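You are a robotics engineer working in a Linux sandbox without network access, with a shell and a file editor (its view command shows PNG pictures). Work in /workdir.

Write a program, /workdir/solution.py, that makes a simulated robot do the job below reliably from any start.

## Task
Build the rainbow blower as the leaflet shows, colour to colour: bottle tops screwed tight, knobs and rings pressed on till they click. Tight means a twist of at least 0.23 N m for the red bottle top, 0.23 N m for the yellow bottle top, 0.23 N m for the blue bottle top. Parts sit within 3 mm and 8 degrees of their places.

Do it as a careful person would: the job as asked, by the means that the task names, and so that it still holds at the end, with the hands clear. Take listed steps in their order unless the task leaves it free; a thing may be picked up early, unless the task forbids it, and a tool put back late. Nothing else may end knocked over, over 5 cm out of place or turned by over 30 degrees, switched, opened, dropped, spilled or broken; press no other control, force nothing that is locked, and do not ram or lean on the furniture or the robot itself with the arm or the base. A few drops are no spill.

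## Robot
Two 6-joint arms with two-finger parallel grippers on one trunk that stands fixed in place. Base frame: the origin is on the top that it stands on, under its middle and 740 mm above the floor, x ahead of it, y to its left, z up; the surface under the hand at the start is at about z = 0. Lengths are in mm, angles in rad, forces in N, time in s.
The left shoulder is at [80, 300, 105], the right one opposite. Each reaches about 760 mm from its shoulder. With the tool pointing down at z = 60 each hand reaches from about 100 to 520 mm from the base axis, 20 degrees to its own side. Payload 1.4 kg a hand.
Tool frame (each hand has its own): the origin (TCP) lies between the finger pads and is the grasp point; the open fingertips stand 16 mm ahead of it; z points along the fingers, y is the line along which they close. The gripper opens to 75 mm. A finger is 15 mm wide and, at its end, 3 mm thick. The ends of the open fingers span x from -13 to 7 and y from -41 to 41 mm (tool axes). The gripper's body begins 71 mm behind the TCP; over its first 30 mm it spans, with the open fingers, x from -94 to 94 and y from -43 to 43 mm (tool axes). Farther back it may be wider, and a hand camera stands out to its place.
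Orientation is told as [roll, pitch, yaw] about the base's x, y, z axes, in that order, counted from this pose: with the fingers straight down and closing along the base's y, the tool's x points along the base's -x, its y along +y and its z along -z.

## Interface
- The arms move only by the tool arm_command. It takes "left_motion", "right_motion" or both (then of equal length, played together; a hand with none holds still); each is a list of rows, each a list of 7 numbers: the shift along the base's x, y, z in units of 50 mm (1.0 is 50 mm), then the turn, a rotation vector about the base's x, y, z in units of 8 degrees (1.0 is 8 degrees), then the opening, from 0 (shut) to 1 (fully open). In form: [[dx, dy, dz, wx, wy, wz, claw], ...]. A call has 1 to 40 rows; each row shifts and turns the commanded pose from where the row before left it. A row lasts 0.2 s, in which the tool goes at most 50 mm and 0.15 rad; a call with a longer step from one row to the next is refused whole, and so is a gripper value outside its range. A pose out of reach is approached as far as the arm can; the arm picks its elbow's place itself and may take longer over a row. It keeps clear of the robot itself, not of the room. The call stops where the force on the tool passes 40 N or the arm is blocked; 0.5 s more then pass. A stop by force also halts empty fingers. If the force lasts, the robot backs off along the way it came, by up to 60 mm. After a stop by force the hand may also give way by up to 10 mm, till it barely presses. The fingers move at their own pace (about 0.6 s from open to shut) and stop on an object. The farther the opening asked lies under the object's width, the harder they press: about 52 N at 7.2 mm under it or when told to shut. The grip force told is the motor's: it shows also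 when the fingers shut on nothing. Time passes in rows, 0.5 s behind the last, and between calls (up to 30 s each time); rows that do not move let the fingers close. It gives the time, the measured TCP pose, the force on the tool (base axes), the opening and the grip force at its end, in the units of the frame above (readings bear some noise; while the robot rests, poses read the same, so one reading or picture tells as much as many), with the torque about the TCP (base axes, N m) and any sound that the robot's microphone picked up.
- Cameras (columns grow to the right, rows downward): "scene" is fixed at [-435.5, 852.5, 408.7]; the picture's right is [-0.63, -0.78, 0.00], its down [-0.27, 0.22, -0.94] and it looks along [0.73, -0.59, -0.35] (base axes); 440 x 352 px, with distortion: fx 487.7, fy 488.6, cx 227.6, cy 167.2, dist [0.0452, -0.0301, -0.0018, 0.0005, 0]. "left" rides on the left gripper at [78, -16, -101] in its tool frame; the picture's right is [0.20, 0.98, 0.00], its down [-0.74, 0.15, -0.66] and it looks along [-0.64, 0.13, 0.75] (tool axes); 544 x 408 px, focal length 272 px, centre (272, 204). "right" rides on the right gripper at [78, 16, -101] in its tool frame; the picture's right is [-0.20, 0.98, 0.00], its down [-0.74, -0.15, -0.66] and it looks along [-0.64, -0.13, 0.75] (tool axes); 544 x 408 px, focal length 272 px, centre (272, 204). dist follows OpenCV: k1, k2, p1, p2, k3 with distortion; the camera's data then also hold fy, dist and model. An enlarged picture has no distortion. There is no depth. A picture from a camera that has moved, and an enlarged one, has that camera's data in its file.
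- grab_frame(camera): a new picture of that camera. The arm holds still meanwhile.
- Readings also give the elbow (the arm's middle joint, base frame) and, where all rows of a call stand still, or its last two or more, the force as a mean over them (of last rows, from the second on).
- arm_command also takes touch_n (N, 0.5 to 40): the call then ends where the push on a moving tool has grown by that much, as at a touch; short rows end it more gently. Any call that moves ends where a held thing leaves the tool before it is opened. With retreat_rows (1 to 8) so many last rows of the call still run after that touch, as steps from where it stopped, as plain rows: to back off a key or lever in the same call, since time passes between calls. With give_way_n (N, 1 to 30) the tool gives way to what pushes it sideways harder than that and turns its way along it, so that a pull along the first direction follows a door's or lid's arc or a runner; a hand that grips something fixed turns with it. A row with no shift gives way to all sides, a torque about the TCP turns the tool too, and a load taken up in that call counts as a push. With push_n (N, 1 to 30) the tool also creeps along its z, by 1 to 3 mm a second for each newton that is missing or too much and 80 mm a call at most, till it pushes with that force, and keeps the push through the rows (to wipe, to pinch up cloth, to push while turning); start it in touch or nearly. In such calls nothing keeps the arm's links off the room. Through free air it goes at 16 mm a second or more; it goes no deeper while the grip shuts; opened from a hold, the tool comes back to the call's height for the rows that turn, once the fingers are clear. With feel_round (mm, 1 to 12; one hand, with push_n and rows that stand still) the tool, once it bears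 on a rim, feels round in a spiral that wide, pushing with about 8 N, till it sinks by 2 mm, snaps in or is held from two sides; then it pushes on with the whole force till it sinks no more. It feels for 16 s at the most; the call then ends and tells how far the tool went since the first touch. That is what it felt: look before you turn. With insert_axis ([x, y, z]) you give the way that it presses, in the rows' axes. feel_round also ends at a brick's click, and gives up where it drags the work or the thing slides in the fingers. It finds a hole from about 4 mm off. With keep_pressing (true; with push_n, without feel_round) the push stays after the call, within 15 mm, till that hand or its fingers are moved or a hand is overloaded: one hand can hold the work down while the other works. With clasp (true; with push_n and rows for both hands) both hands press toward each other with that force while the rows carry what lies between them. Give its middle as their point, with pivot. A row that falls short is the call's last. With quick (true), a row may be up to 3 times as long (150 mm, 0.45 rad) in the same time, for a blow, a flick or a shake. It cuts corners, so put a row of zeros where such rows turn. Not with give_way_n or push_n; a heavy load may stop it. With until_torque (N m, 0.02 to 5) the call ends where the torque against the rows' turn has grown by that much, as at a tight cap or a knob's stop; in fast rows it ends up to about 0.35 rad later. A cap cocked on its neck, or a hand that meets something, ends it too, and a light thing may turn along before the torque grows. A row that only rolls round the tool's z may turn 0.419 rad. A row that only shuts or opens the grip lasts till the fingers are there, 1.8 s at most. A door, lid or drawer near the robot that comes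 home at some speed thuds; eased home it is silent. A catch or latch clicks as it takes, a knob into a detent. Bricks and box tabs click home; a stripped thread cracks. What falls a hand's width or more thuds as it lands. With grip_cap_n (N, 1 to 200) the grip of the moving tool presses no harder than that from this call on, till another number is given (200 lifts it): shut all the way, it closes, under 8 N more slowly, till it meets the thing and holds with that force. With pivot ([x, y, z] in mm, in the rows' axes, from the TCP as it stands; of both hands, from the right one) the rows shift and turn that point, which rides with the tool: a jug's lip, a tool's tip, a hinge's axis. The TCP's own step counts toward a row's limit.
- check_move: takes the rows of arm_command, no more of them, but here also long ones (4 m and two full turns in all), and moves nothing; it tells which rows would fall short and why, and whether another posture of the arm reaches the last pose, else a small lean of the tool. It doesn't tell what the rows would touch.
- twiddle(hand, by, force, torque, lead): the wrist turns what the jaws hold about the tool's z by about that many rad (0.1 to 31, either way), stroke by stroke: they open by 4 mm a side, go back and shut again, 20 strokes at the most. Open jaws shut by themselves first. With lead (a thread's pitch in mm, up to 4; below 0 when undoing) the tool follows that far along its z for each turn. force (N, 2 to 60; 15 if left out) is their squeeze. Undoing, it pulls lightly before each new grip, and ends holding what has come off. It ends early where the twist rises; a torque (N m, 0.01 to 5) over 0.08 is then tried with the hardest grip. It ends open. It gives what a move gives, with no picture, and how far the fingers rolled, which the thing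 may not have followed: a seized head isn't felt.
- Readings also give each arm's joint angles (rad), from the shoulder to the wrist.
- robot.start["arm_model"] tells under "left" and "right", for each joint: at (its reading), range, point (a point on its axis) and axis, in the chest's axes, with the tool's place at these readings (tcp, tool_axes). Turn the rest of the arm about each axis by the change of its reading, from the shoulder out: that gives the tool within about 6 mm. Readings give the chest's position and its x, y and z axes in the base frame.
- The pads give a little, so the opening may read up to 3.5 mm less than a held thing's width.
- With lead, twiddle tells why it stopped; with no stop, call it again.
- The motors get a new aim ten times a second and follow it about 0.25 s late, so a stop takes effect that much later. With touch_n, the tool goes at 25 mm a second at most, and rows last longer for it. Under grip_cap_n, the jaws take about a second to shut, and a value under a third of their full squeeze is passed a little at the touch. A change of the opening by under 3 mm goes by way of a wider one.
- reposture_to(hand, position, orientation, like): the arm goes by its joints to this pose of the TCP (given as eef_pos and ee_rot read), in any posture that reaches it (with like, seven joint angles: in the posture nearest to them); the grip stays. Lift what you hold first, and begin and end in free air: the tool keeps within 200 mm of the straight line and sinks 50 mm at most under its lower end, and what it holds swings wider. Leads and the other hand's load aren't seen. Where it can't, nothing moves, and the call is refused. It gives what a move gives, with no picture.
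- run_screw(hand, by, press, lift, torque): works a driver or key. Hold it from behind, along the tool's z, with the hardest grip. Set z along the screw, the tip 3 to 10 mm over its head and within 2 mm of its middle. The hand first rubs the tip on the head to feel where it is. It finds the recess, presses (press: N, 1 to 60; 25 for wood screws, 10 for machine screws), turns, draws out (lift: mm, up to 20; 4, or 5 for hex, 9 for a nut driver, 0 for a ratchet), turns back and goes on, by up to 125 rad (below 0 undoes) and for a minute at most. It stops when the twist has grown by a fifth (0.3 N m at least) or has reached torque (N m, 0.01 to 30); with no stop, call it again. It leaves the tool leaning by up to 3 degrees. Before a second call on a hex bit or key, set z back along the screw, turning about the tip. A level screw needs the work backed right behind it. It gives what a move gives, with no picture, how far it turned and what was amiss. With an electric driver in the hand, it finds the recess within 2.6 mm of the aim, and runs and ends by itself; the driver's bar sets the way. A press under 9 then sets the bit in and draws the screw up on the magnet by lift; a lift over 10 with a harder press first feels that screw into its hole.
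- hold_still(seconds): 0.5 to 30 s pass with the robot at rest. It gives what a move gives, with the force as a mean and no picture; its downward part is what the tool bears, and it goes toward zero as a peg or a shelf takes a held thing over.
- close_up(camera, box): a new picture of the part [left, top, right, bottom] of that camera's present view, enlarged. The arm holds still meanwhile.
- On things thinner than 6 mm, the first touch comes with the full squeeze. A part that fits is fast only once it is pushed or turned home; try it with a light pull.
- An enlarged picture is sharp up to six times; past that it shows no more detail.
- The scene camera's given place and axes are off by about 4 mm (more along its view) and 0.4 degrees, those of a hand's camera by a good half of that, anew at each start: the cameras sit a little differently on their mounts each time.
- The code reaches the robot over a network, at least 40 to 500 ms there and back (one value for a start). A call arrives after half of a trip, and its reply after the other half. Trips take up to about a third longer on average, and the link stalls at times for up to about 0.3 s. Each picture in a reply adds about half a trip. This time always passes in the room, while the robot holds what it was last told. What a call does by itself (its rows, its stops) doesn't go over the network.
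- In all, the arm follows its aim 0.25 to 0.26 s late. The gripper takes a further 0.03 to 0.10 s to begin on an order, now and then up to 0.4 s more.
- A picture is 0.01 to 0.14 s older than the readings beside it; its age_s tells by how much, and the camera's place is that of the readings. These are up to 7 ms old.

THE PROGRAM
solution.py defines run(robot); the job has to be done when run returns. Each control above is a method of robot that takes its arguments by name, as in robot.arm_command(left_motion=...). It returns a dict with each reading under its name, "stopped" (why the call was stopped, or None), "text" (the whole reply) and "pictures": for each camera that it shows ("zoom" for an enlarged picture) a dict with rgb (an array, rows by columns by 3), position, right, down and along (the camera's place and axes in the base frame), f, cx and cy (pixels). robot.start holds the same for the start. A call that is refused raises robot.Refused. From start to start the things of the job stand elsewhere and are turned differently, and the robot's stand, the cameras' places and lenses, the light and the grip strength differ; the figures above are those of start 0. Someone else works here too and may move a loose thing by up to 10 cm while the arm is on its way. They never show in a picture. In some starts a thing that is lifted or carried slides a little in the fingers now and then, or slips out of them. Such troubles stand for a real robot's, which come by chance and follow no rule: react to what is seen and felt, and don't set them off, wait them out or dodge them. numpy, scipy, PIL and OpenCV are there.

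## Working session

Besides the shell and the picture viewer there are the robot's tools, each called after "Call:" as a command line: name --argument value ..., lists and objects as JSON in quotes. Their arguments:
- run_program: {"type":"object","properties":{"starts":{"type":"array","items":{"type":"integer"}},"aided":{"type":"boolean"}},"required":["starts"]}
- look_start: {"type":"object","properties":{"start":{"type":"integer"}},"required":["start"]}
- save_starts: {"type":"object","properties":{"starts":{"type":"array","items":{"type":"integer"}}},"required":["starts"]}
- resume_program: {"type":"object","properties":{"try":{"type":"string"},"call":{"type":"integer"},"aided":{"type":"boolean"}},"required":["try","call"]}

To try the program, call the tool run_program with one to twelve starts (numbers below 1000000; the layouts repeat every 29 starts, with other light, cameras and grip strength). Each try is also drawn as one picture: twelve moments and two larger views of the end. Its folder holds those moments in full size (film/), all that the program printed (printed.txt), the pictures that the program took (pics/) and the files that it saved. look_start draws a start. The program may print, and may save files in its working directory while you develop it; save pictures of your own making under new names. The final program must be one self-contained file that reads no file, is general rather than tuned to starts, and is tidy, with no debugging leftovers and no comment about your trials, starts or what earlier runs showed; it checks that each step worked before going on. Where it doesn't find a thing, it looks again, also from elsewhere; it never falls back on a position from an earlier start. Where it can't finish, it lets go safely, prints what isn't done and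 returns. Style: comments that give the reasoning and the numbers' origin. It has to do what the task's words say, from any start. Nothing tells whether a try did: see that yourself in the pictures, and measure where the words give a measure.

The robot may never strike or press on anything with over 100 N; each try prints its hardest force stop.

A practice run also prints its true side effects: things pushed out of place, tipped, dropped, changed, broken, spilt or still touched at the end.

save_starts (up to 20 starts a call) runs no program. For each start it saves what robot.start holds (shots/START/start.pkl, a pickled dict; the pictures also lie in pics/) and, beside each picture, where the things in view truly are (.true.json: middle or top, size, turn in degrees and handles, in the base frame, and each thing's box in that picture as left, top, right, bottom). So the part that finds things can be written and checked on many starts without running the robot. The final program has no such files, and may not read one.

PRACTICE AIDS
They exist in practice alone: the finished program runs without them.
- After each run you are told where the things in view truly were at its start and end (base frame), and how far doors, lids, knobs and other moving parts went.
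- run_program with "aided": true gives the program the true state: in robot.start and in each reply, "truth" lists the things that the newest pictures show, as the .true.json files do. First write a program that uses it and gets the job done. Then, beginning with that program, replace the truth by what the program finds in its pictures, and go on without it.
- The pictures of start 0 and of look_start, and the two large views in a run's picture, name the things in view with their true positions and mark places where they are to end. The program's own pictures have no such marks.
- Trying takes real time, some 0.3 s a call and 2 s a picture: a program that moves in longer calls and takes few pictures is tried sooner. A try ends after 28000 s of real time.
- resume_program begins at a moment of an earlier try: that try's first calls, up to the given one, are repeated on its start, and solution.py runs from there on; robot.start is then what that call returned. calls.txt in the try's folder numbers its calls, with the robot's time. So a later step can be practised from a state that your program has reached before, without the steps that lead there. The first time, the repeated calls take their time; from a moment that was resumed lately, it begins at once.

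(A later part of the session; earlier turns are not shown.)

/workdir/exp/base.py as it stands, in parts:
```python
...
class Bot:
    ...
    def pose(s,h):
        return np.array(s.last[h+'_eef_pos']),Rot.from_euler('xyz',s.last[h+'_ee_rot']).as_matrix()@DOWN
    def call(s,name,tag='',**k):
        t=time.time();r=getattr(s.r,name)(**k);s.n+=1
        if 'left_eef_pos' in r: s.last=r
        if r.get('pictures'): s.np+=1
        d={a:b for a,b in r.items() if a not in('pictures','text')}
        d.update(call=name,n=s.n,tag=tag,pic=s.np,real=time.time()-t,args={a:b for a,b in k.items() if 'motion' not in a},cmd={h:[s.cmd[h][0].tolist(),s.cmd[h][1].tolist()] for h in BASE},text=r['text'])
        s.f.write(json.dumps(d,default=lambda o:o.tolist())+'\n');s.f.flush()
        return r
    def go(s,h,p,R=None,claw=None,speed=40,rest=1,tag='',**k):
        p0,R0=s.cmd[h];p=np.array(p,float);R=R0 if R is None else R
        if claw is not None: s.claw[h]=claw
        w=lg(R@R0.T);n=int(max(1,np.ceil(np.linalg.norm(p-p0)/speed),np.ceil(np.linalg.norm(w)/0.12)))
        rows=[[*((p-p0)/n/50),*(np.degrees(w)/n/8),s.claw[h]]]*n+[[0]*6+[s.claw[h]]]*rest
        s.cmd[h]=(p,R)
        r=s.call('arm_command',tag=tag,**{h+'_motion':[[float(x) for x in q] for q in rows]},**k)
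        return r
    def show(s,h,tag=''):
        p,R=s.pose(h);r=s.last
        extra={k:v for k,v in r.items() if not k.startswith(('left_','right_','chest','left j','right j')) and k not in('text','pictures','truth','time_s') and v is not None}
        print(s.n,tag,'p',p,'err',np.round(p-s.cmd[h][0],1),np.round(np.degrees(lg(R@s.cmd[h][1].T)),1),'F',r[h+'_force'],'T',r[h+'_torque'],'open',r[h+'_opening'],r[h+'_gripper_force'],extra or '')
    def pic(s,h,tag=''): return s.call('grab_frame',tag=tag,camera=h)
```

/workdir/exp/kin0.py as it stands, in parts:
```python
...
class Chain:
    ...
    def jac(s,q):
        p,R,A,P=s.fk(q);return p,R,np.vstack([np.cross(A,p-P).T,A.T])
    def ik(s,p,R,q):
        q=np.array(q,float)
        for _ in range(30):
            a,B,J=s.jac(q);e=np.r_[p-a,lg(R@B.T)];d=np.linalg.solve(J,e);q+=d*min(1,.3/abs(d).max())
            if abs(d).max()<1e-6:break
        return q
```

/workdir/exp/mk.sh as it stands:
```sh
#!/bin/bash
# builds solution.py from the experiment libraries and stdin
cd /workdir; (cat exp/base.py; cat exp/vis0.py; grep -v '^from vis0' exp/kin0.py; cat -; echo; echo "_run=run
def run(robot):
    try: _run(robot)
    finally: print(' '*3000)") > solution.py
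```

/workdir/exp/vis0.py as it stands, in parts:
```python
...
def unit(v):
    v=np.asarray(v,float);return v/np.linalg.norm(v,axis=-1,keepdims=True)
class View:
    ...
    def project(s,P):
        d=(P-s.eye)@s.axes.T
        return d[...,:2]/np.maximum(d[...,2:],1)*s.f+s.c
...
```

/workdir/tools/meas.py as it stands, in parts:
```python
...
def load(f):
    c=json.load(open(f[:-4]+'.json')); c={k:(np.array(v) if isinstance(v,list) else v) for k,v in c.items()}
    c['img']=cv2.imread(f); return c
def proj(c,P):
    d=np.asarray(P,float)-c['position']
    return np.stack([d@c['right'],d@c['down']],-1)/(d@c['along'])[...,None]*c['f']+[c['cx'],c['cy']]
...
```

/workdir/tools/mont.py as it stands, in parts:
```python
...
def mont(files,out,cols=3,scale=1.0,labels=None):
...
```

Call:
run_program --starts '[1,2,3]' --aided true

```text
start 1: the program crashed; ended at 49 s after 65 calls; force stops 0; side effects: none; picture: runs/008_start1/film.png
truly, at the start (base frame, mm): air box middle [276.0, -40.0, 23.0], turned -95.0 degrees; red terry pad middle [95.0, -134.0, 7.0], turned 177.0 degrees; check valve middle [100.0, 9.0, 14.0], turned -10.0 degrees; yellow terry pad middle [467.0, -391.0, 7.0], turned 83.0 degrees; check valve middle [152.0, 25.0, 14.0], turned -2.0 degrees; blue terry pad middle [184.0, -364.0, 7.0], turned 153.0 degrees; red tap knob middle [254.0, -257.0, 10.0], turned -123.0 degrees; red bottle top middle [472.0, 58.0, 42.0], turned 36.0 degrees; red clamp ring middle [355.0, 285.0, 11.0], turned 178.0 degrees; yellow tap knob middle [318.0, -236.0, 10.0], turned 110.0 degrees; yellow bottle top middle [481.0, -171.0, 42.0], turned -115.0 degrees; yellow clamp ring middle [310.0, 378.0, 11.0], turned -149.0 degrees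; blue tap knob middle [408.0, -286.0, 10.0], turned 55.0 degrees; blue bottle top middle [260.0, 241.0, 42.0], turned -98.0 degrees; bottle top holder middle [395.0, -50.0, 11.0], turned -90.0 degrees; leaflet middle [641.0, -21.0, 133.0], turned -86.0 degrees
truly, at the end (base frame, mm): air box middle [276.0, -40.0, 23.0], turned -95.0 degrees; red terry pad middle [95.0, -134.0, 7.0], turned 177.0 degrees; check valve middle [100.0, 9.0, 14.0], turned -10.0 degrees; yellow terry pad middle [467.0, -391.0, 7.0], turned 83.0 degrees; check valve middle [152.0, 25.0, 14.0], turned -2.0 degrees; blue terry pad middle [184.0, -364.0, 7.0], turned 153.0 degrees; red tap knob middle [254.0, -257.0, 10.0], turned -123.0 degrees; red clamp ring middle [355.0, 285.0, 11.0], turned 178.0 degrees; yellow tap knob middle [318.0, -236.0, 10.0], turned 110.0 degrees; yellow bottle top middle [481.0, -171.0, 42.0], turned -115.0 degrees; yellow clamp ring middle [310.0, 378.0, 11.0], turned -149.0 degrees; blue tap knob middle [408.0, -286.0, 10.0], turned 55.0 degrees; blue bottle top middle [260.0, 241.0, 42.0], turned -98.0 degrees; bottle top holder middle [395.0, -50.0, 11.0], turned -90.0 degrees; leaflet middle [641.0, -21.0, 133.0], turned -86.0 degrees
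                                                                                                                                                                                                                                                                                                                                                                                                                                                                                                                                                                                                                                                                                                                                                                                                                                                                                                                                                                                                                                                                                                                                                                                                                                                                                                                                                                                                                                                         
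Traceback (most recent call last):
  File "solution.py", line 211, in run
    try: _run(robot)
         ~~~~^^^^^^^
  File "solution.py", line 204, in run
    _j(b,ch,{h:[q0[h]+A*(-1)**(k//2 if rep%2 else k)*(1-k/n) for k in range(n+1)] for h in BASE},'dither')
    ~~^^^^^^^^^^^^^^^^^^^^^^^^^^^^^^^^^^^^^^^^^^^^^^^^^^^^^^^^^^^^^^^^^^^^^^^^^^^^^^^^^^^^^^^^^^^^^^^^^^^^
  File "solution.py", line 187, in _j
    return b.call('arm_command',tag=tag,**M)
           ~~~~~~^^^^^^^^^^^^^^^^^^^^^^^^^^^
  File "solution.py", line 18, in call
    t=time.time();r=getattr(s.r,name)(**k);s.n+=1
                    ~~~~~~~~~~~~~~~~~^^^^^
Refused: row 2 steps farther than a row can; nothing moved

start 2: the program crashed; ended at 50 s after 65 calls; force stops 0; side effects: none; picture: runs/008_start2/film.png
truly, at the start (base frame, mm): air box middle [317.0, 282.0, 23.0], turned -95.0 degrees; check valve middle [206.0, 274.0, 14.0], turned 92.0 degrees; red terry pad middle [251.0, -176.0, 7.0], turned -102.0 degrees; check valve middle [174.0, 157.0, 14.0], turned -68.0 degrees; yellow terry pad middle [140.0, -69.0, 7.0], turned -132.0 degrees; blue terry pad middle [377.0, -84.0, 7.0], turned 26.0 degrees; red tap knob middle [125.0, 58.0, 10.0], turned -100.0 degrees; red bottle top middle [506.0, 147.0, 42.0], turned 77.0 degrees; red clamp ring middle [236.0, 619.0, 11.0], turned 61.0 degrees; yellow tap knob middle [441.0, -16.0, 10.0], turned -105.0 degrees; yellow bottle top middle [306.0, 14.0, 42.0], turned 86.0 degrees; yellow clamp ring middle [433.0, 665.0, 11.0], turned 169.0 degrees; blue tap knob middle [496.0, 41.0, 10.0], turned -178.0 degrees; blue bottle top middle [503.0, 462.0, 42.0], turned -29.0 degrees; bottle top holder middle [469.0,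 322.0, 11.0], turned -96.0 degrees; leaflet middle [672.0, 359.0, 133.0], turned -93.0 degrees
truly, at the end (base frame, mm): air box middle [317.0, 282.0, 23.0], turned -95.0 degrees; check valve middle [206.0, 274.0, 14.0], turned 92.0 degrees; red terry pad middle [251.0, -176.0, 7.0], turned -102.0 degrees; check valve middle [174.0, 157.0, 14.0], turned -68.0 degrees; yellow terry pad middle [140.0, -69.0, 7.0], turned -132.0 degrees; blue terry pad middle [377.0, -84.0, 7.0], turned 26.0 degrees; red tap knob middle [125.0, 58.0, 10.0], turned -100.0 degrees; red bottle top middle [506.0, 147.0, 42.0], turned 77.0 degrees; red clamp ring middle [236.0, 619.0, 11.0], turned 61.0 degrees; yellow tap knob middle [441.0, -16.0, 10.0], turned -105.0 degrees; yellow bottle top middle [306.0, 14.0, 42.0], turned 86.0 degrees; blue tap knob middle [496.0, 41.0, 10.0], turned -178.0 degrees; blue bottle top middle [503.0, 462.0, 42.0], turned -29.0 degrees; bottle top holder middle [469.0, 322.0, 11.0], turned -96.0 degrees; leaflet middle [672.0, 359.0, 133.0], turned -93.0 degrees
                                                                                                                                                                                                                                                                                                                                                                                                                                                                                                                                                                                                                                                                                                                                                                                                                                                                                                                                                                                                                                                                                                                                                                                                                                                                                                                                                 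                                                                                                        
Traceback (most recent call last):
  File "solution.py", line 211, in run
    try: _run(robot)
         ~~~~^^^^^^^
  File "solution.py", line 204, in run
    _j(b,ch,{h:[q0[h]+A*(-1)**(k//2 if rep%2 else k)*(1-k/n) for k in range(n+1)] for h in BASE},'dither')
    ~~^^^^^^^^^^^^^^^^^^^^^^^^^^^^^^^^^^^^^^^^^^^^^^^^^^^^^^^^^^^^^^^^^^^^^^^^^^^^^^^^^^^^^^^^^^^^^^^^^^^^
  File "solution.py", line 187, in _j
    return b.call('arm_command',tag=tag,**M)
           ~~~~~~^^^^^^^^^^^^^^^^^^^^^^^^^^^
  File "solution.py", line 18, in call
    t=time.time();r=getattr(s.r,name)(**k);s.n+=1
                    ~~~~~~~~~~~~~~~~~^^^^^
Refused: row 2 steps farther than a row can; nothing moved

start 3: the program crashed; ended at 0 s after 3 calls; force stops 0; side effects: none; picture: runs/008_start3/film.png
truly, at the start (base frame, mm): air box middle [310.0, -147.0, 23.0], turned -98.0 degrees; check valve middle [492.0, 112.0, 14.0], turned 151.0 degrees; red terry pad middle [160.0, -377.0, 7.0], turned 61.0 degrees; check valve middle [216.0, 154.0, 14.0], turned 164.0 degrees; yellow terry pad middle [352.0, -378.0, 7.0], turned -23.0 degrees; check valve middle [213.0, 238.0, 14.0], turned 105.0 degrees; blue terry pad middle [207.0, -462.0, 7.0], turned -159.0 degrees; red bottle top middle [135.0, -182.0, 42.0], turned -178.0 degrees; red clamp ring middle [375.0, 84.0, 11.0], turned 64.0 degrees; yellow tap knob middle [525.0, -475.0, 10.0], turned 21.0 degrees; yellow bottle top middle [455.0, -394.0, 42.0], turned -101.0 degrees; yellow clamp ring middle [139.0, -43.0, 11.0], turned 128.0 degrees; blue tap knob middle [313.0, -536.0, 10.0], turned -155.0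 degrees; blue bottle top middle [517.0, -162.0, 42.0], turned -1.0 degrees; blue clamp ring middle [383.0, 232.0, 11.0], turned 31.0 degrees; bottle top holder middle [445.0, -150.0, 11.0], turned -90.0 degrees
truly, at the end (base frame, mm): air box middle [310.0, -147.0, 23.0], turned -98.0 degrees; check valve middle [492.0, 112.0, 14.0], turned 151.0 degrees; red terry pad middle [160.0, -377.0, 7.0], turned 61.0 degrees; check valve middle [216.0, 154.0, 14.0], turned 164.0 degrees; yellow terry pad middle [352.0, -378.0, 7.0], turned -23.0 degrees; check valve middle [213.0, 238.0, 14.0], turned 105.0 degrees; blue terry pad middle [207.0, -462.0, 7.0], turned -159.0 degrees; red bottle top middle [135.0, -182.0, 42.0], turned -178.0 degrees; red clamp ring middle [375.0, 84.0, 11.0], turned 64.0 degrees; yellow tap knob middle [525.0, -475.0, 10.0], turned 21.0 degrees; yellow bottle top middle [455.0, -394.0, 42.0], turned -101.0 degrees; yellow clamp ring middle [139.0, -43.0, 11.0], turned 128.0 degrees; blue tap knob middle [313.0, -536.0, 10.0], turned -155.0 degrees; blue bottle top middle [517.0, -162.0, 42.0], turned -1.0 degrees; blue clamp ring middle [383.0, 232.0, 11.0], turned 31.0 degrees; bottle top holder middle [445.0, -150.0, 11.0], turned -90.0 degrees
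                                                                                                                                                                                                                                                                                                                                                                                                                                                                                                                                                                                                                                                                                                                                                                                                                                                                                                                                                                                                                                                                                                                                                                                                                                                                                                                                                                                                                                                                                               
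Traceback (most recent call last):
  File "solution.py", line 211, in run
    try: _run(robot)
         ~~~~^^^^^^^
  File "solution.py", line 194, in run
    _j(b,ch,{h:[ch[h].at+(q0[h]-ch[h].at)*k/5 for k in range(1,6)] for h in BASE},'go')
    ~~^^^^^^^^^^^^^^^^^^^^^^^^^^^^^^^^^^^^^^^^^^^^^^^^^^^^^^^^^^^^^^^^^^^^^^^^^^^^^^^^^
  File "solution.py", line 187, in _j
    return b.call('arm_command',tag=tag,**M)
           ~~~~~~^^^^^^^^^^^^^^^^^^^^^^^^^^^
  File "solution.py", line 18, in call
    t=time.time();r=getattr(s.r,name)(**k);s.n+=1
                    ~~~~~~~~~~~~~~~~~^^^^^
Refused: row 3 steps farther than a row can; nothing moved
```

```bash
cd /workdir; ls runs | tail -3; cat > /tmp/k3.py <<'E'
import sys,glob,json,pickle;sys.path[:0]=['exp','tools']
from vis0 import *;from kin0 import *
np.set_printoptions(precision=1,suppress=True,linewidth=200)
im=np.full((6*130,6*300,3),255,np.uint8);row=0
for d in sorted(glob.glob('runs/*'))[-3:]:
  L=[json.loads(l) for l in open(d+'/log.jsonl')];s=d.split('start')[1];print(d,sum(l['real'] for l in L),L[-3]['time_s'])
  for h in('left','right'):
    ch=Chain(pickle.load(open(f'shots/{s}/start.pkl','rb'))['arm_model'][h]);C=[];Q=[];D=[]
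    for l in L:
        if l['tag'] not in('ramp','dither'):continue
        q=np.array(l[h+'_joint angles'])[[0,1,3,4,5,6]];p,R=map(np.array,l['cmd'][h]);qc=ch.ik(p,R,q)
        q=ch.ik(np.array(l[h+'_eef_pos']),Rot.from_euler('xyz',l[h+'_ee_rot']).as_matrix()@np.diag([-1,1,-1.]),q)
        if l['tag']=='ramp':C.append(qc);Q.append(q)
        else: D.append(np.array(l[h+'_eef_pos'])-p)
    E=(np.array(Q)-C)*1000
    for j in range(6):
        x0,y0=j*300,row*130+65
        for y in(-20,-10,0,10,20):cv2.line(im,(x0,y0-int(y*2.5)),(x0+290,y0-int(y*2.5)),(200,200,200) if y else (0,0,0))
        for x in(15,45):cv2.line(im,(x0+int((x-1)*4.8),y0-55),(x0+int((x-1)*4.8),y0+55),(200,200,200))
        cv2.polylines(im,[np.int32(np.c_[x0+np.arange(len(E))*4.8,y0-E[:,j]*2.5])],False,(0,0,255),1,16)
    row+=1;print(h,'dither',*D)
cv2.imwrite('view/a.png',im)
E
python3 /tmp/k3.py
```

```text
008_start1
008_start2
008_start3
runs/008_start1 36.38596868515015 47.6
left dither
right dither
runs/008_start2 36.25095868110657 48.0
left dither
right ditherTraceback (most recent call last):
  File "/tmp/k3.py", line 6, in <module>
    L=[json.loads(l) for l in open(d+'/log.jsonl')];s=d.split('start')[1];print(d,sum(l['real'] for l in L),L[-3]['time_s'])
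                                                                                                            ~^^^^
IndexError: list index out of range
```

View /workdir/view/a.png

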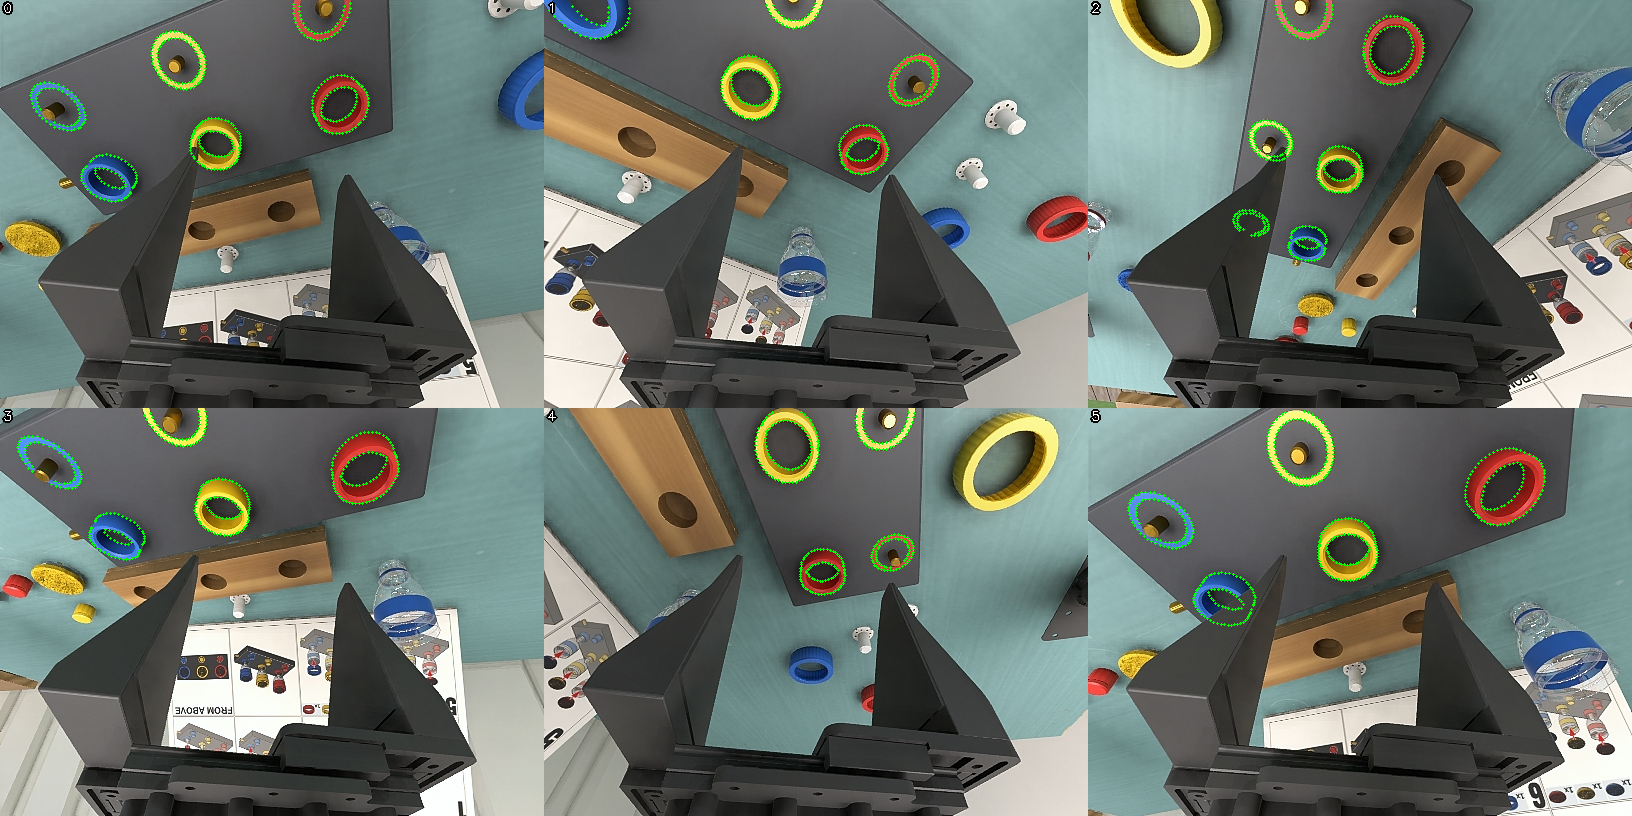

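```bash
cd /workdir; sed -i "s/\[-3:\]:/[-3:-1]:/; s/np.full((6\*130/np.full((4*130/" /tmp/k3.py; python3 /tmp/k3.py; python3 - <<'E'
import pickle
for s in range(22):
    d=pickle.load(open(f'/workdir/shots/{s}/start.pkl','rb'))
    if abs(d['left_eef_pos'][0]-398)>10 or abs(d['right_eef_pos'][0]-398)>10 or s==3: print(s,d['left_eef_pos'],d['left_joint angles'],d['right_eef_pos'],d['right_joint angles'])
E
```

```text
runs/008_start1 36.38596868515015 47.6
left dither
right dither
runs/008_start2 36.25095868110657 48.0
left dither
right dither
3 [396.1, 296.5, 114.8] [0.007, 0.443, 0.0, 1.326, 1.393, 1.566, 0.009] [234.7, -499.0, 119.7] [-0.733, 0.093, 0.0, 1.751, 1.3, 1.58, -0.735]
7 [397.3, 296.1, 113.5] [0.007, 0.44, 0.0, 1.333, 1.381, 1.566, 0.01] [183.1, -529.8, 120.0] [-0.937, 0.049, 0.0, 1.796, 1.3, 1.58, -0.937]
16 [396.8, 296.0, 115.0] [0.009, 0.44, 0.0, 1.328, 1.389, 1.566, 0.01] [256.2, -481.8, 119.2] [-0.644, 0.112, 0.0, 1.731, 1.299, 1.58, -0.641]
```

View /workdir/view/a.png

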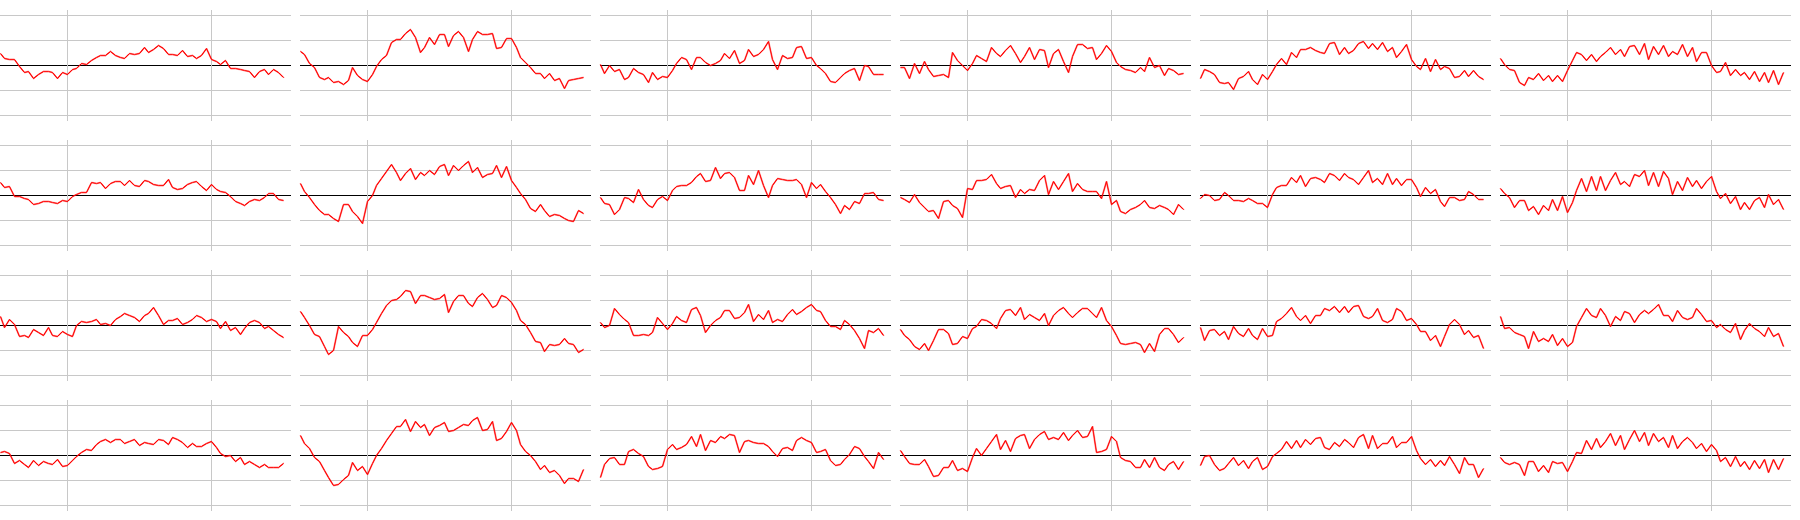

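```bash
cd /workdir; sed -i "s/finally: print(' '\*3000)/finally: pass/" exp/mk.sh; exp/mk.sh <<'E'
def run(robot):
    b=Bot(robot);h='left';sc=View(robot.start['pictures']['scene'])
    def zoom(P,half):
        u=sc.project(P);s=half*sc.f/np.linalg.norm(P-sc.eye)
        b.call('close_up',camera='scene',box=[float(x) for x in(u[0]-s*1.25,u[1]-s,u[0]+s*1.25,u[1]+s)])
    p=np.array([230,560,110.]);v=unit(p-sc.eye)
    for name in('y','x'):
        side=unit(np.cross([0,0,1],v));z=np.cross(side,v)
        if z[2]>0:z=-z
        if name=='y': y=-v;R=np.c_[np.cross(y,z),y,z]
        else: R=np.c_[-v,np.cross(z,-v),z]
        b.go(h,p,R,rest=2);b.show(h);p1,R1=b.pose(h)
        zoom(p1+R1@[-20,0,-100],150);zoom(p1+R1@[-20,0,-40],70);zoom(p1+R1@[0,0,0],45)
    for claw in(1,.7,.32,0):
        b.go(h,p,claw=claw,rest=4);b.pic(h);b.call('close_up',camera=h,box=[150,100,400,287])
E
```

```text
(no output)
```

Call:
run_program --starts '[0]' --aided true

```text
start 0: the program crashed; ended at 3 s after 2 calls; force stops 0; side effects: none; picture: runs/009_start0/film.png
truly, at the start (base frame, mm): air box middle [309.0, 223.0, 23.0], turned -94.0 degrees; check valve middle [152.0, 439.0, 14.0], turned -10.0 degrees; red terry pad middle [261.0, -152.0, 7.0], turned 54.0 degrees; check valve middle [135.0, 576.0, 14.0], turned 124.0 degrees; yellow terry pad middle [421.0, -127.0, 7.0], turned -45.0 degrees; check valve middle [343.0, 529.0, 14.0], turned 175.0 degrees; blue terry pad middle [540.0, 328.0, 7.0], turned 107.0 degrees; red tap knob middle [189.0, -19.0, 10.0], turned -176.0 degrees; red bottle top middle [174.0, 278.0, 42.0], turned -159.0 degrees; red clamp ring middle [335.0, 436.0, 11.0], turned -141.0 degrees; yellow tap knob middle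 [317.0, -59.0, 10.0], turned -84.0 degrees; yellow bottle top middle [124.0, 31.0, 42.0], turned 133.0 degrees; yellow clamp ring middle [67.0, 481.0, 11.0], turned 15.0 degrees; blue tap knob middle [110.0, -39.0, 10.0], turned 144.0 degrees; blue bottle top middle [484.0, 31.0, 42.0], turned 80.0 degrees; blue clamp ring middle [422.0, 543.0, 11.0], turned 27.0 degrees
truly, at the end (base frame, mm): air box middle [309.0, 223.0, 23.0], turned -94.0 degrees; check valve middle [152.0, 439.0, 14.0], turned -10.0 degrees; red terry pad middle [261.0, -152.0, 7.0], turned 54.0 degrees; check valve middle [135.0, 576.0, 14.0], turned 124.0 degrees; yellow terry pad middle [421.0, -127.0, 7.0], turned -45.0 degrees; check valve middle [343.0, 529.0, 14.0], turned 175.0 degrees; blue terry pad middle [540.0, 328.0, 7.0], turned 107.0 degrees; red tap knob middle [189.0, -19.0, 10.0], turned -176.0 degrees; red bottle top middle [174.0, 278.0, 42.0], turned -159.0 degrees; red clamp ring middle [335.0, 436.0, 11.0], turned -141.0 degrees; yellow tap knob middle [317.0, -59.0, 10.0], turned -84.0 degrees; yellow bottle top middle [124.0, 31.0, 42.0], turned 133.0 degrees; yellow clamp ring middle [67.0, 481.0, 11.0], turned 15.0 degrees; blue tap knob middle [110.0, -39.0, 10.0], turned 144.0 degrees; blue bottle top middle [484.0, 31.0, 42.0], turned 80.0 degrees; blue clamp ring middle [422.0, 543.0, 11.0], turned 27.0 degrees
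1  p [228.5 558.1 112.2] err [-1.5 -1.9  2.2] [-0.2 -0.5 -0.4] F [-2.9, -0.7, -0.9] T [-0.03, -0.01, -0.02] open 75.3 0.0 
Traceback (most recent call last):
  File "solution.py", line 197, in run
    try: _run(robot)
         ~~~~^^^^^^^
  File "solution.py", line 191, in run
    zoom(p1+R1@[-20,0,-100],150);zoom(p1+R1@[-20,0,-40],70);zoom(p1+R1@[0,0,0],45)
    ~~~~^^^^^^^^^^^^^^^^^^^^^^^^
  File "solution.py", line 183, in zoom
    b.call('close_up',camera='scene',box=[float(x) for x in(u[0]-s*1.25,u[1]-s,u[0]+s*1.25,u[1]+s)])
    ~~~~~~^^^^^^^^^^^^^^^^^^^^^^^^^^^^^^^^^^^^^^^^^^^^^^^^^^^^^^^^^^^^^^^^^^^^^^^^^^^^^^^^^^^^^^^^^^
  File "solution.py", line 18, in call
    t=time.time();r=getattr(s.r,name)(**k);s.n+=1
                    ~~~~~~~~~~~~~~~~~^^^^^
Refused: -30.20766313711087 is not a number from 0 to 440
```

```bash
cd /workdir; cat > /tmp/m.py <<'E'
import sys,glob;sys.path.insert(0,'tools')
from meas import *;from mont import mont
from scipy.spatial.transform import Rotation as Rot
d=sorted(glob.glob('runs/*'))[-1];L=[json.loads(l) for l in open(d+'/log.jsonl')];F=sorted(glob.glob(d+'/pics/*zoom.png'));ims=[]
for k,f in enumerate(F[:6]):
    l=L[0 if k<3 else 4];p=np.array(l['left_eef_pos']);R=Rot.from_euler('xyz',l['left_ee_rot']).as_matrix()@np.diag([-1,1,-1.]);c=load(f)
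    (u0,u1,z0,z1,s,g)=[(-150,130,-250,30,2.1,20),(-105,45,-115,35,3.9,10),(-45,45,-55,35,6.5,5)][k%3]
    if k==4:u0,u1=-75,75
    u,z=np.meshgrid(np.arange(u0,u1,1/s),np.arange(z0,z1,1/s))
    P=p+(u[...,None]*R[:,0]+37*R[:,1] if k<3 else u[...,None]*R[:,1])+z[...,None]*R[:,2]
    m=proj(c,P).astype(np.float32)-.5;im=np.uint8(255*(cv2.remap(c['img'],m[...,0],m[...,1],cv2.INTER_CUBIC)/255)**.55)
    for a in range(-(-u0//g)*g,u1,g):
        cv2.putText(im,str(a),(int((a-u0)*s)-9,im.shape[0]-4),0,.33,(0,0,255))
        for j in range(-(-z0//g)*g,z1,g):
            cv2.putText(im,str(j),(0,int((j-z0)*s)+3),0,.33,(0,0,255));cv2.circle(im,(int((a-u0)*s),int((j-z0)*s)),1,(0,255,0) if a and j else (255,0,255),-1)
    ims.append(im)
mont(ims,'view/a.png',3)
E
python3 /tmp/m.py
```

```text
Traceback (most recent call last):
  File "/tmp/m.py", line 17, in <module>
    mont(ims,'view/a.png',3)
    ~~~~^^^^^^^^^^^^^^^^^^^^
  File "/workdir/tools/mont.py", line 5, in mont
    h=max(i.shape[0] for i in ims);w=max(i.shape[1] for i in ims)
ValueError: max() iterable argument is empty
```

View /workdir/view/a.png

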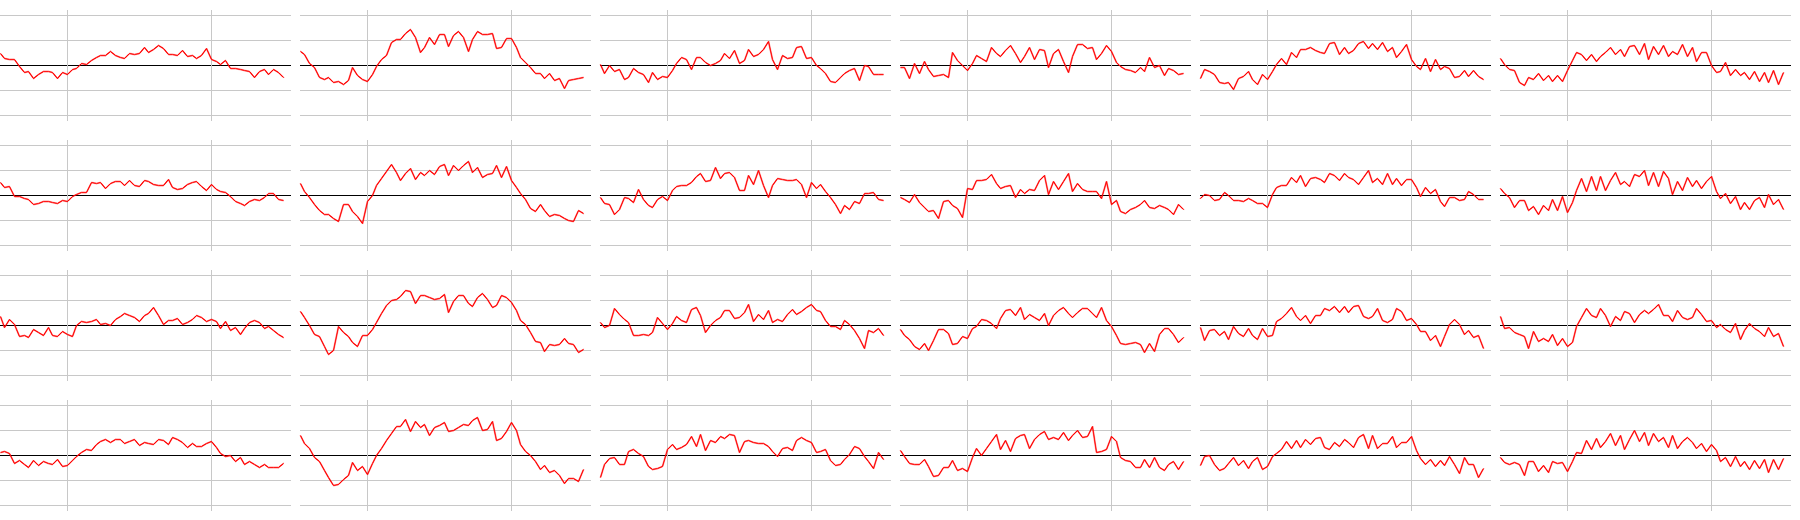

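```bash
cd /workdir; rm view/a.png; sed -i 's/box=\[float(x) for x in(u\[0\]-s\*1.25,u\[1\]-s,u\[0\]+s\*1.25,u\[1\]+s)\]/box=np.clip([u[0]-s*1.25,u[1]-s,u[0]+s*1.25,u[1]+s],0,[440,352,440,352]).tolist()/; s/p=np.array(\[230,560,110.\])/p=np.array([200,520,100.])/' solution.py
```

```text
(no output)
```

Call:
run_program --starts '[0]' --aided true

```text
start 0: the program ran to its end; ended at 17 s after 20 calls; force stops 0; side effects: none; picture: runs/010_start0/film.png
truly, at the start (base frame, mm): air box middle [309.0, 223.0, 23.0], turned -94.0 degrees; check valve middle [152.0, 439.0, 14.0], turned -10.0 degrees; red terry pad middle [261.0, -152.0, 7.0], turned 54.0 degrees; check valve middle [135.0, 576.0, 14.0], turned 124.0 degrees; yellow terry pad middle [421.0, -127.0, 7.0], turned -45.0 degrees; check valve middle [343.0, 529.0, 14.0], turned 175.0 degrees; blue terry pad middle [540.0, 328.0, 7.0], turned 107.0 degrees; red tap knob middle [189.0, -19.0, 10.0], turned -176.0 degrees; red bottle top middle [174.0, 278.0, 42.0], turned -159.0 degrees; red clamp ring middle [335.0, 436.0, 11.0], turned -141.0 degrees; yellow tap knob middle [317.0, -59.0, 10.0], turned -84.0 degrees; yellow bottle top middle [124.0, 31.0, 42.0], turned 133.0 degrees; yellow clamp ring middle [67.0, 481.0, 11.0], turned 15.0 degrees; blue tap knob middle [110.0, -39.0, 10.0], turned 144.0 degrees; blue bottle top middle [484.0, 31.0, 42.0], turned 80.0 degrees; blue clamp ring middle [422.0, 543.0, 11.0], turned 27.0 degrees
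truly, at the end (base frame, mm): air box middle [309.0, 223.0, 23.0], turned -94.0 degrees; check valve middle [152.0, 439.0, 14.0], turned -10.0 degrees; red terry pad middle [261.0, -152.0, 7.0], turned 54.0 degrees; check valve middle [135.0, 576.0, 14.0], turned 124.0 degrees; yellow terry pad middle [421.0, -127.0, 7.0], turned -45.0 degrees; check valve middle [343.0, 529.0, 14.0], turned 175.0 degrees; blue terry pad middle [540.0, 328.0, 7.0], turned 107.0 degrees; red tap knob middle [189.0, -19.0, 10.0], turned -176.0 degrees; red bottle top middle [174.0, 278.0, 42.0], turned -159.0 degrees; red clamp ring middle [335.0, 436.0, 11.0], turned -141.0 degrees; yellow tap knob middle [317.0, -59.0, 10.0], turned -84.0 degrees; yellow bottle top middle [124.0, 31.0, 42.0], turned 133.0 degrees; yellow clamp ring middle [67.0, 481.0, 11.0], turned 15.0 degrees; blue tap knob middle [110.0, -39.0, 10.0], turned 144.0 degrees; blue bottle top middle [484.0, 31.0, 42.0], turned 80.0 degrees; blue clamp ring middle [422.0, 543.0, 11.0], turned 27.0 degrees
1  p [198.2 516.5 103.5] err [-1.8 -3.5  3.5] [-0.4 -0.3 -0.3] F [-1.8, 0.5, 0.2] T [-0.07, 0.01, -0.02] open 75.3 0.0 
5  p [200.1 521.3  99.8] err [ 0.1  1.3 -0.2] [0.1 0.3 0.4] F [2.3, 0.7, 0.0] T [0.0, 0.02, 0.03] open 75.3 0.1
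```

```bash
cd /workdir; python3 /tmp/m.py
```

```text
(no output)
```

View /workdir/view/a.png

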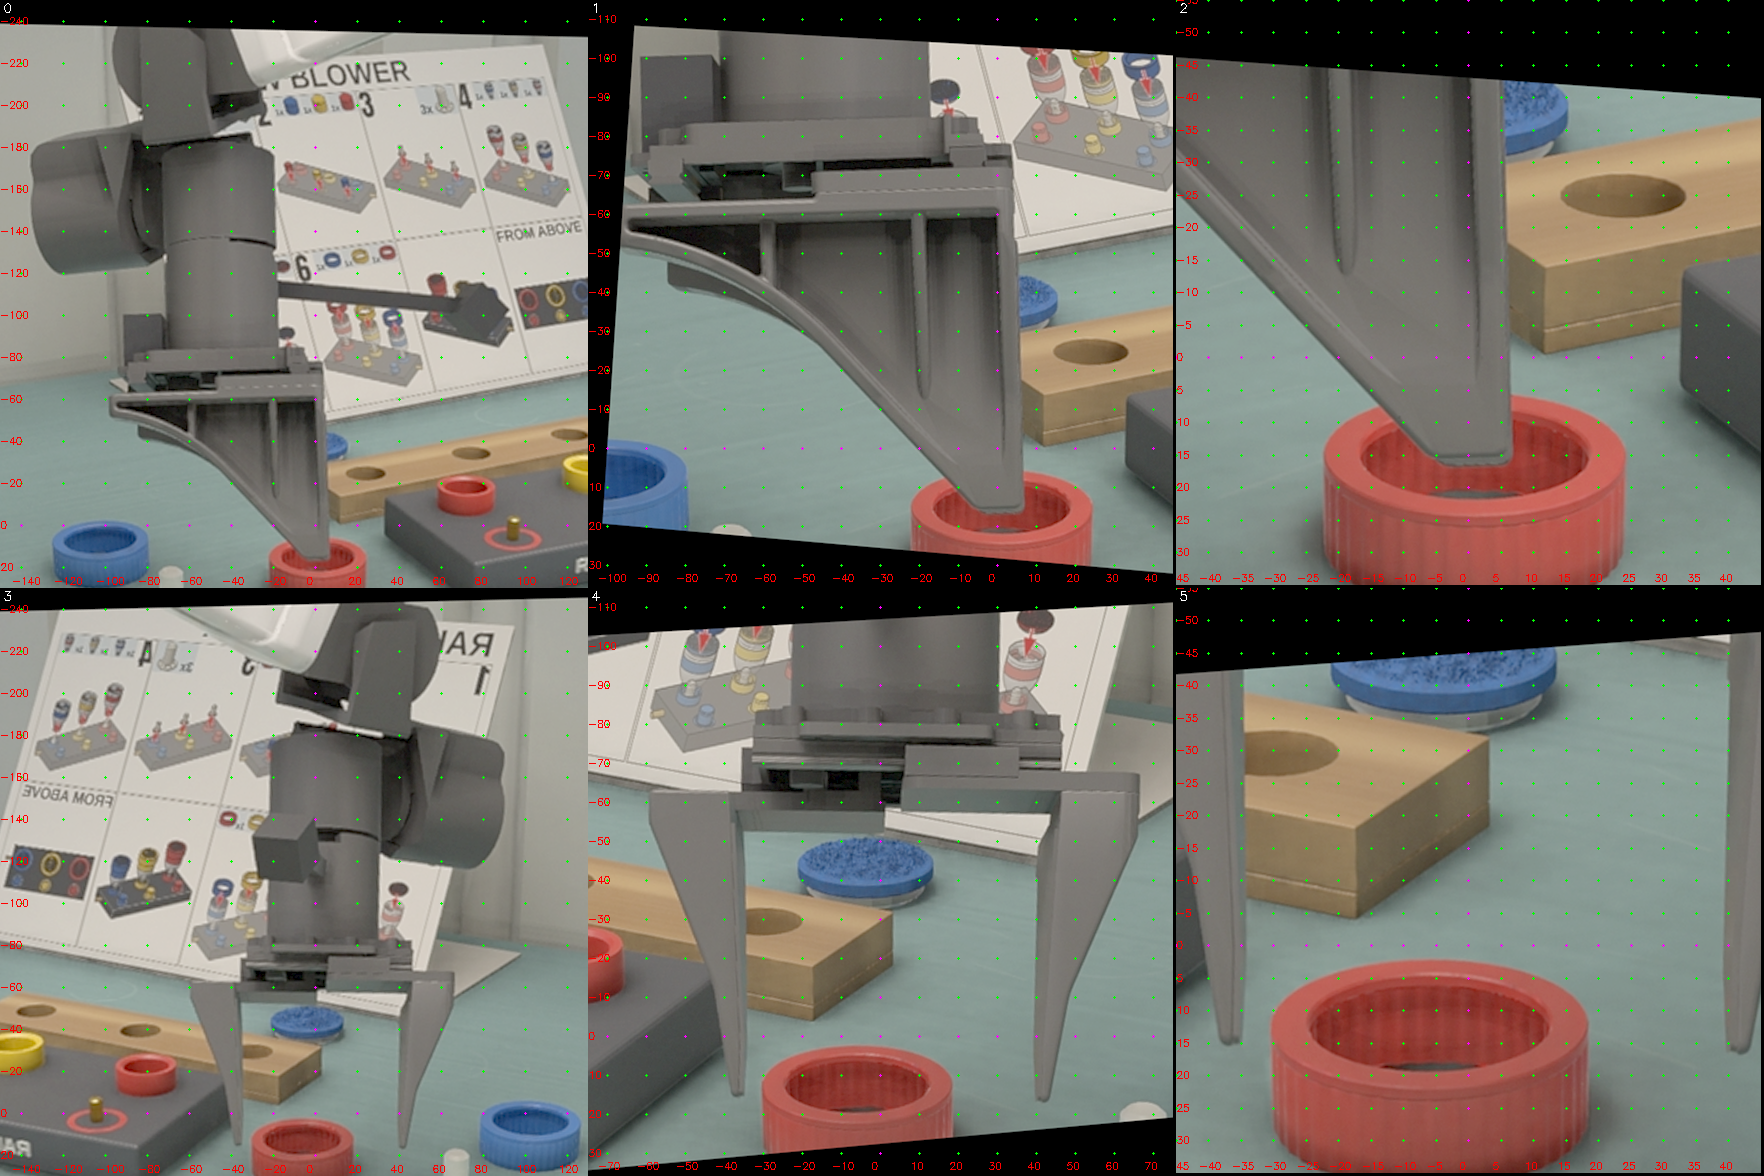

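```bash
cd /workdir; cat > /tmp/k4.py <<'E'
import sys,glob,json,pickle;sys.path[:0]=['exp','tools']
from vis0 import *;from kin0 import *
np.set_printoptions(precision=3,suppress=True,linewidth=200)
for d in('runs/007_start6','runs/008_start1','runs/008_start2'):
  L=[json.loads(l) for l in open(d+'/log.jsonl')];s=d.split('start')[1];h='left'
  ch=Chain(pickle.load(open(f'shots/{s}/start.pkl','rb'))['arm_model'][h]);E=[];T=[]
  for l in L:
    if l['call']!='arm_command':continue
    q=np.array(l[h+'_joint angles'])[[0,1,3,4,5,6]];p,R=map(np.array,l['cmd'][h]);qc=ch.ik(p,R,q)
    J=ch.jac(q)[2];E.append(q-qc);T.append(J.T@np.r_[np.array(l[h+'_force'])/1000,l[h+'_torque']])
  E,T=np.array(E),np.array(T);print([ (round(np.polyfit(E[:,j],T[:,j],1)[0],1),round(np.corrcoef(E[:,j],T[:,j])[0,1],2)) for j in range(6)])
# canonical geometry
for s in(0,1,2,3,7):
  st=pickle.load(open(f'shots/{s}/start.pkl','rb'))
  for h in('left','right'):
    ch=Chain(st['arm_model'][h]);A,P=ch.ax,ch.pt
    x=np.linalg.lstsq(np.c_[A[4],-A[5]],P[5]-P[4],rcond=None)[0];W=P[4]+x[0]*A[4]
    pl=lambda v:v-A[1]*(v@A[1])
    c=View(st['pictures'][h])
    print(h,'L',np.array([np.linalg.norm(pl(v)) for v in(P[2]-P[1],P[3]-P[2],W-P[3])]),'lat',round((W-P[0])@A[1],2),'W',(W-ch.p)@ch.R,'cam',(c.eye-ch.p)@ch.R,(c.axes@ch.R)[[0,2]].ravel())
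E
python3 /tmp/k4.py; cat > /tmp/m.py <<'E'
import sys,glob;sys.path.insert(0,'tools')
from meas import *;from mont import mont
ims=[]
for s in(7,5,2,17):
    c=load(f'shots/{s}/pics/000_scene.png');k=.42
    y,x=np.meshgrid(np.arange(1100,-1100,-1/k),np.arange(900,-150,-1/k));m=proj(c,np.stack([x,y,0*x],-1)).astype(np.float32)
    im=cv2.remap(c['img'],m[...,0],m[...,1],cv2.INTER_LINEAR)
    for a in range(-1000,1001,100):
        cv2.putText(im,str(a//100),(int((1100-a)*k)-6,im.shape[0]-4),0,.35,(0,255,255))
        for j in range(-100,900,100):cv2.circle(im,(int((1100-a)*k),int((900-j)*k)),1,(0,0,255),-1);cv2.putText(im,str(j//100),(0,int((900-j)*k)),0,.35,(0,255,255))
    ims.append(im)
mont(ims,'view/a.png',2,labels=['7','5','2','17'])
E
python3 /tmp/m.py
```

```text
[(np.float64(18.9), np.float64(0.32)), (np.float64(-17.4), np.float64(-0.44)), (np.float64(73.5), np.float64(0.72)), (np.float64(-62.6), np.float64(-0.63)), (np.float64(5.9), np.float64(0.17)), (np.float64(-0.4), np.float64(-0.04))]
[(np.float64(31.5), np.float64(0.46)), (np.float64(29.7), np.float64(0.69)), (np.float64(14.3), np.float64(0.1)), (np.float64(10.7), np.float64(0.1)), (np.float64(-12.8), np.float64(-0.6)), (np.float64(8.6), np.float64(0.74))]
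[(np.float64(22.4), np.float64(0.35)), (np.float64(21.7), np.float64(0.53)), (np.float64(9.7), np.float64(0.06)), (np.float64(-10.6), np.float64(-0.14)), (np.float64(-7.7), np.float64(-0.38)), (np.float64(5.2), np.float64(0.49))]
left L [264.007 252.221  74.027] lat -0.02 W [ -44.018   -0.014 -166.326] cam [  78.255  -16.376 -100.156] [ 0.202  0.979 -0.    -0.642  0.133  0.755]
right L [263.997 252.217  74.05 ] lat -0.05 W [ -44.093   -0.043 -166.262] cam [ 77.085  15.445 -99.441] [-0.204  0.979 -0.    -0.642 -0.134  0.755]
left L [264.055 252.235  74.049] lat 0.03 W [ -44.068    0.021 -166.255] cam [  78.285  -16.428 -100.399] [ 0.203  0.979 -0.001 -0.643  0.134  0.754]
right L [264.042 252.236  73.935] lat 0.01 W [ -43.952    0.013 -166.308] cam [ 77.789  15.711 -99.821] [-0.203  0.979 -0.    -0.643 -0.133  0.754]
left L [264.007 252.192  74.05 ] lat -0.03 W [ -43.984   -0.045 -166.279] cam [  78.401  -16.225 -100.189] [ 0.204  0.979 -0.    -0.643  0.134  0.754]
right L [264.04  252.251  73.994] lat -0.03 W [ -43.984    0.033 -166.319] cam [ 78.486  15.332 -99.591] [-0.202  0.979 -0.    -0.644 -0.132  0.754]
left L [264.05  252.224  73.997] lat -0.04 W [ -43.998   -0.04  -166.366] cam [  78.235  -16.602 -100.323] [ 0.203  0.979  0.003 -0.643  0.131  0.755]
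right L [264.026 252.27   73.99 ] lat -0.01 W [ -44.039   -0.029 -166.242] cam [ 77.536  15.723 -99.893] [-0.203  0.979  0.003 -0.643 -0.135  0.754]
left L [264.017 252.179  73.958] lat 0.0 W [ -43.973    0.007 -166.284] cam [  78.249  -16.244 -100.029] [ 0.203  0.979  0.    -0.644  0.133  0.754]
right L [264.021 252.288  74.031] lat -0.03 W [ -43.992   -0.033 -166.319] cam [ 78.776  15.325 -99.648] [-0.203  0.979 -0.    -0.644 -0.133  0.754]
```

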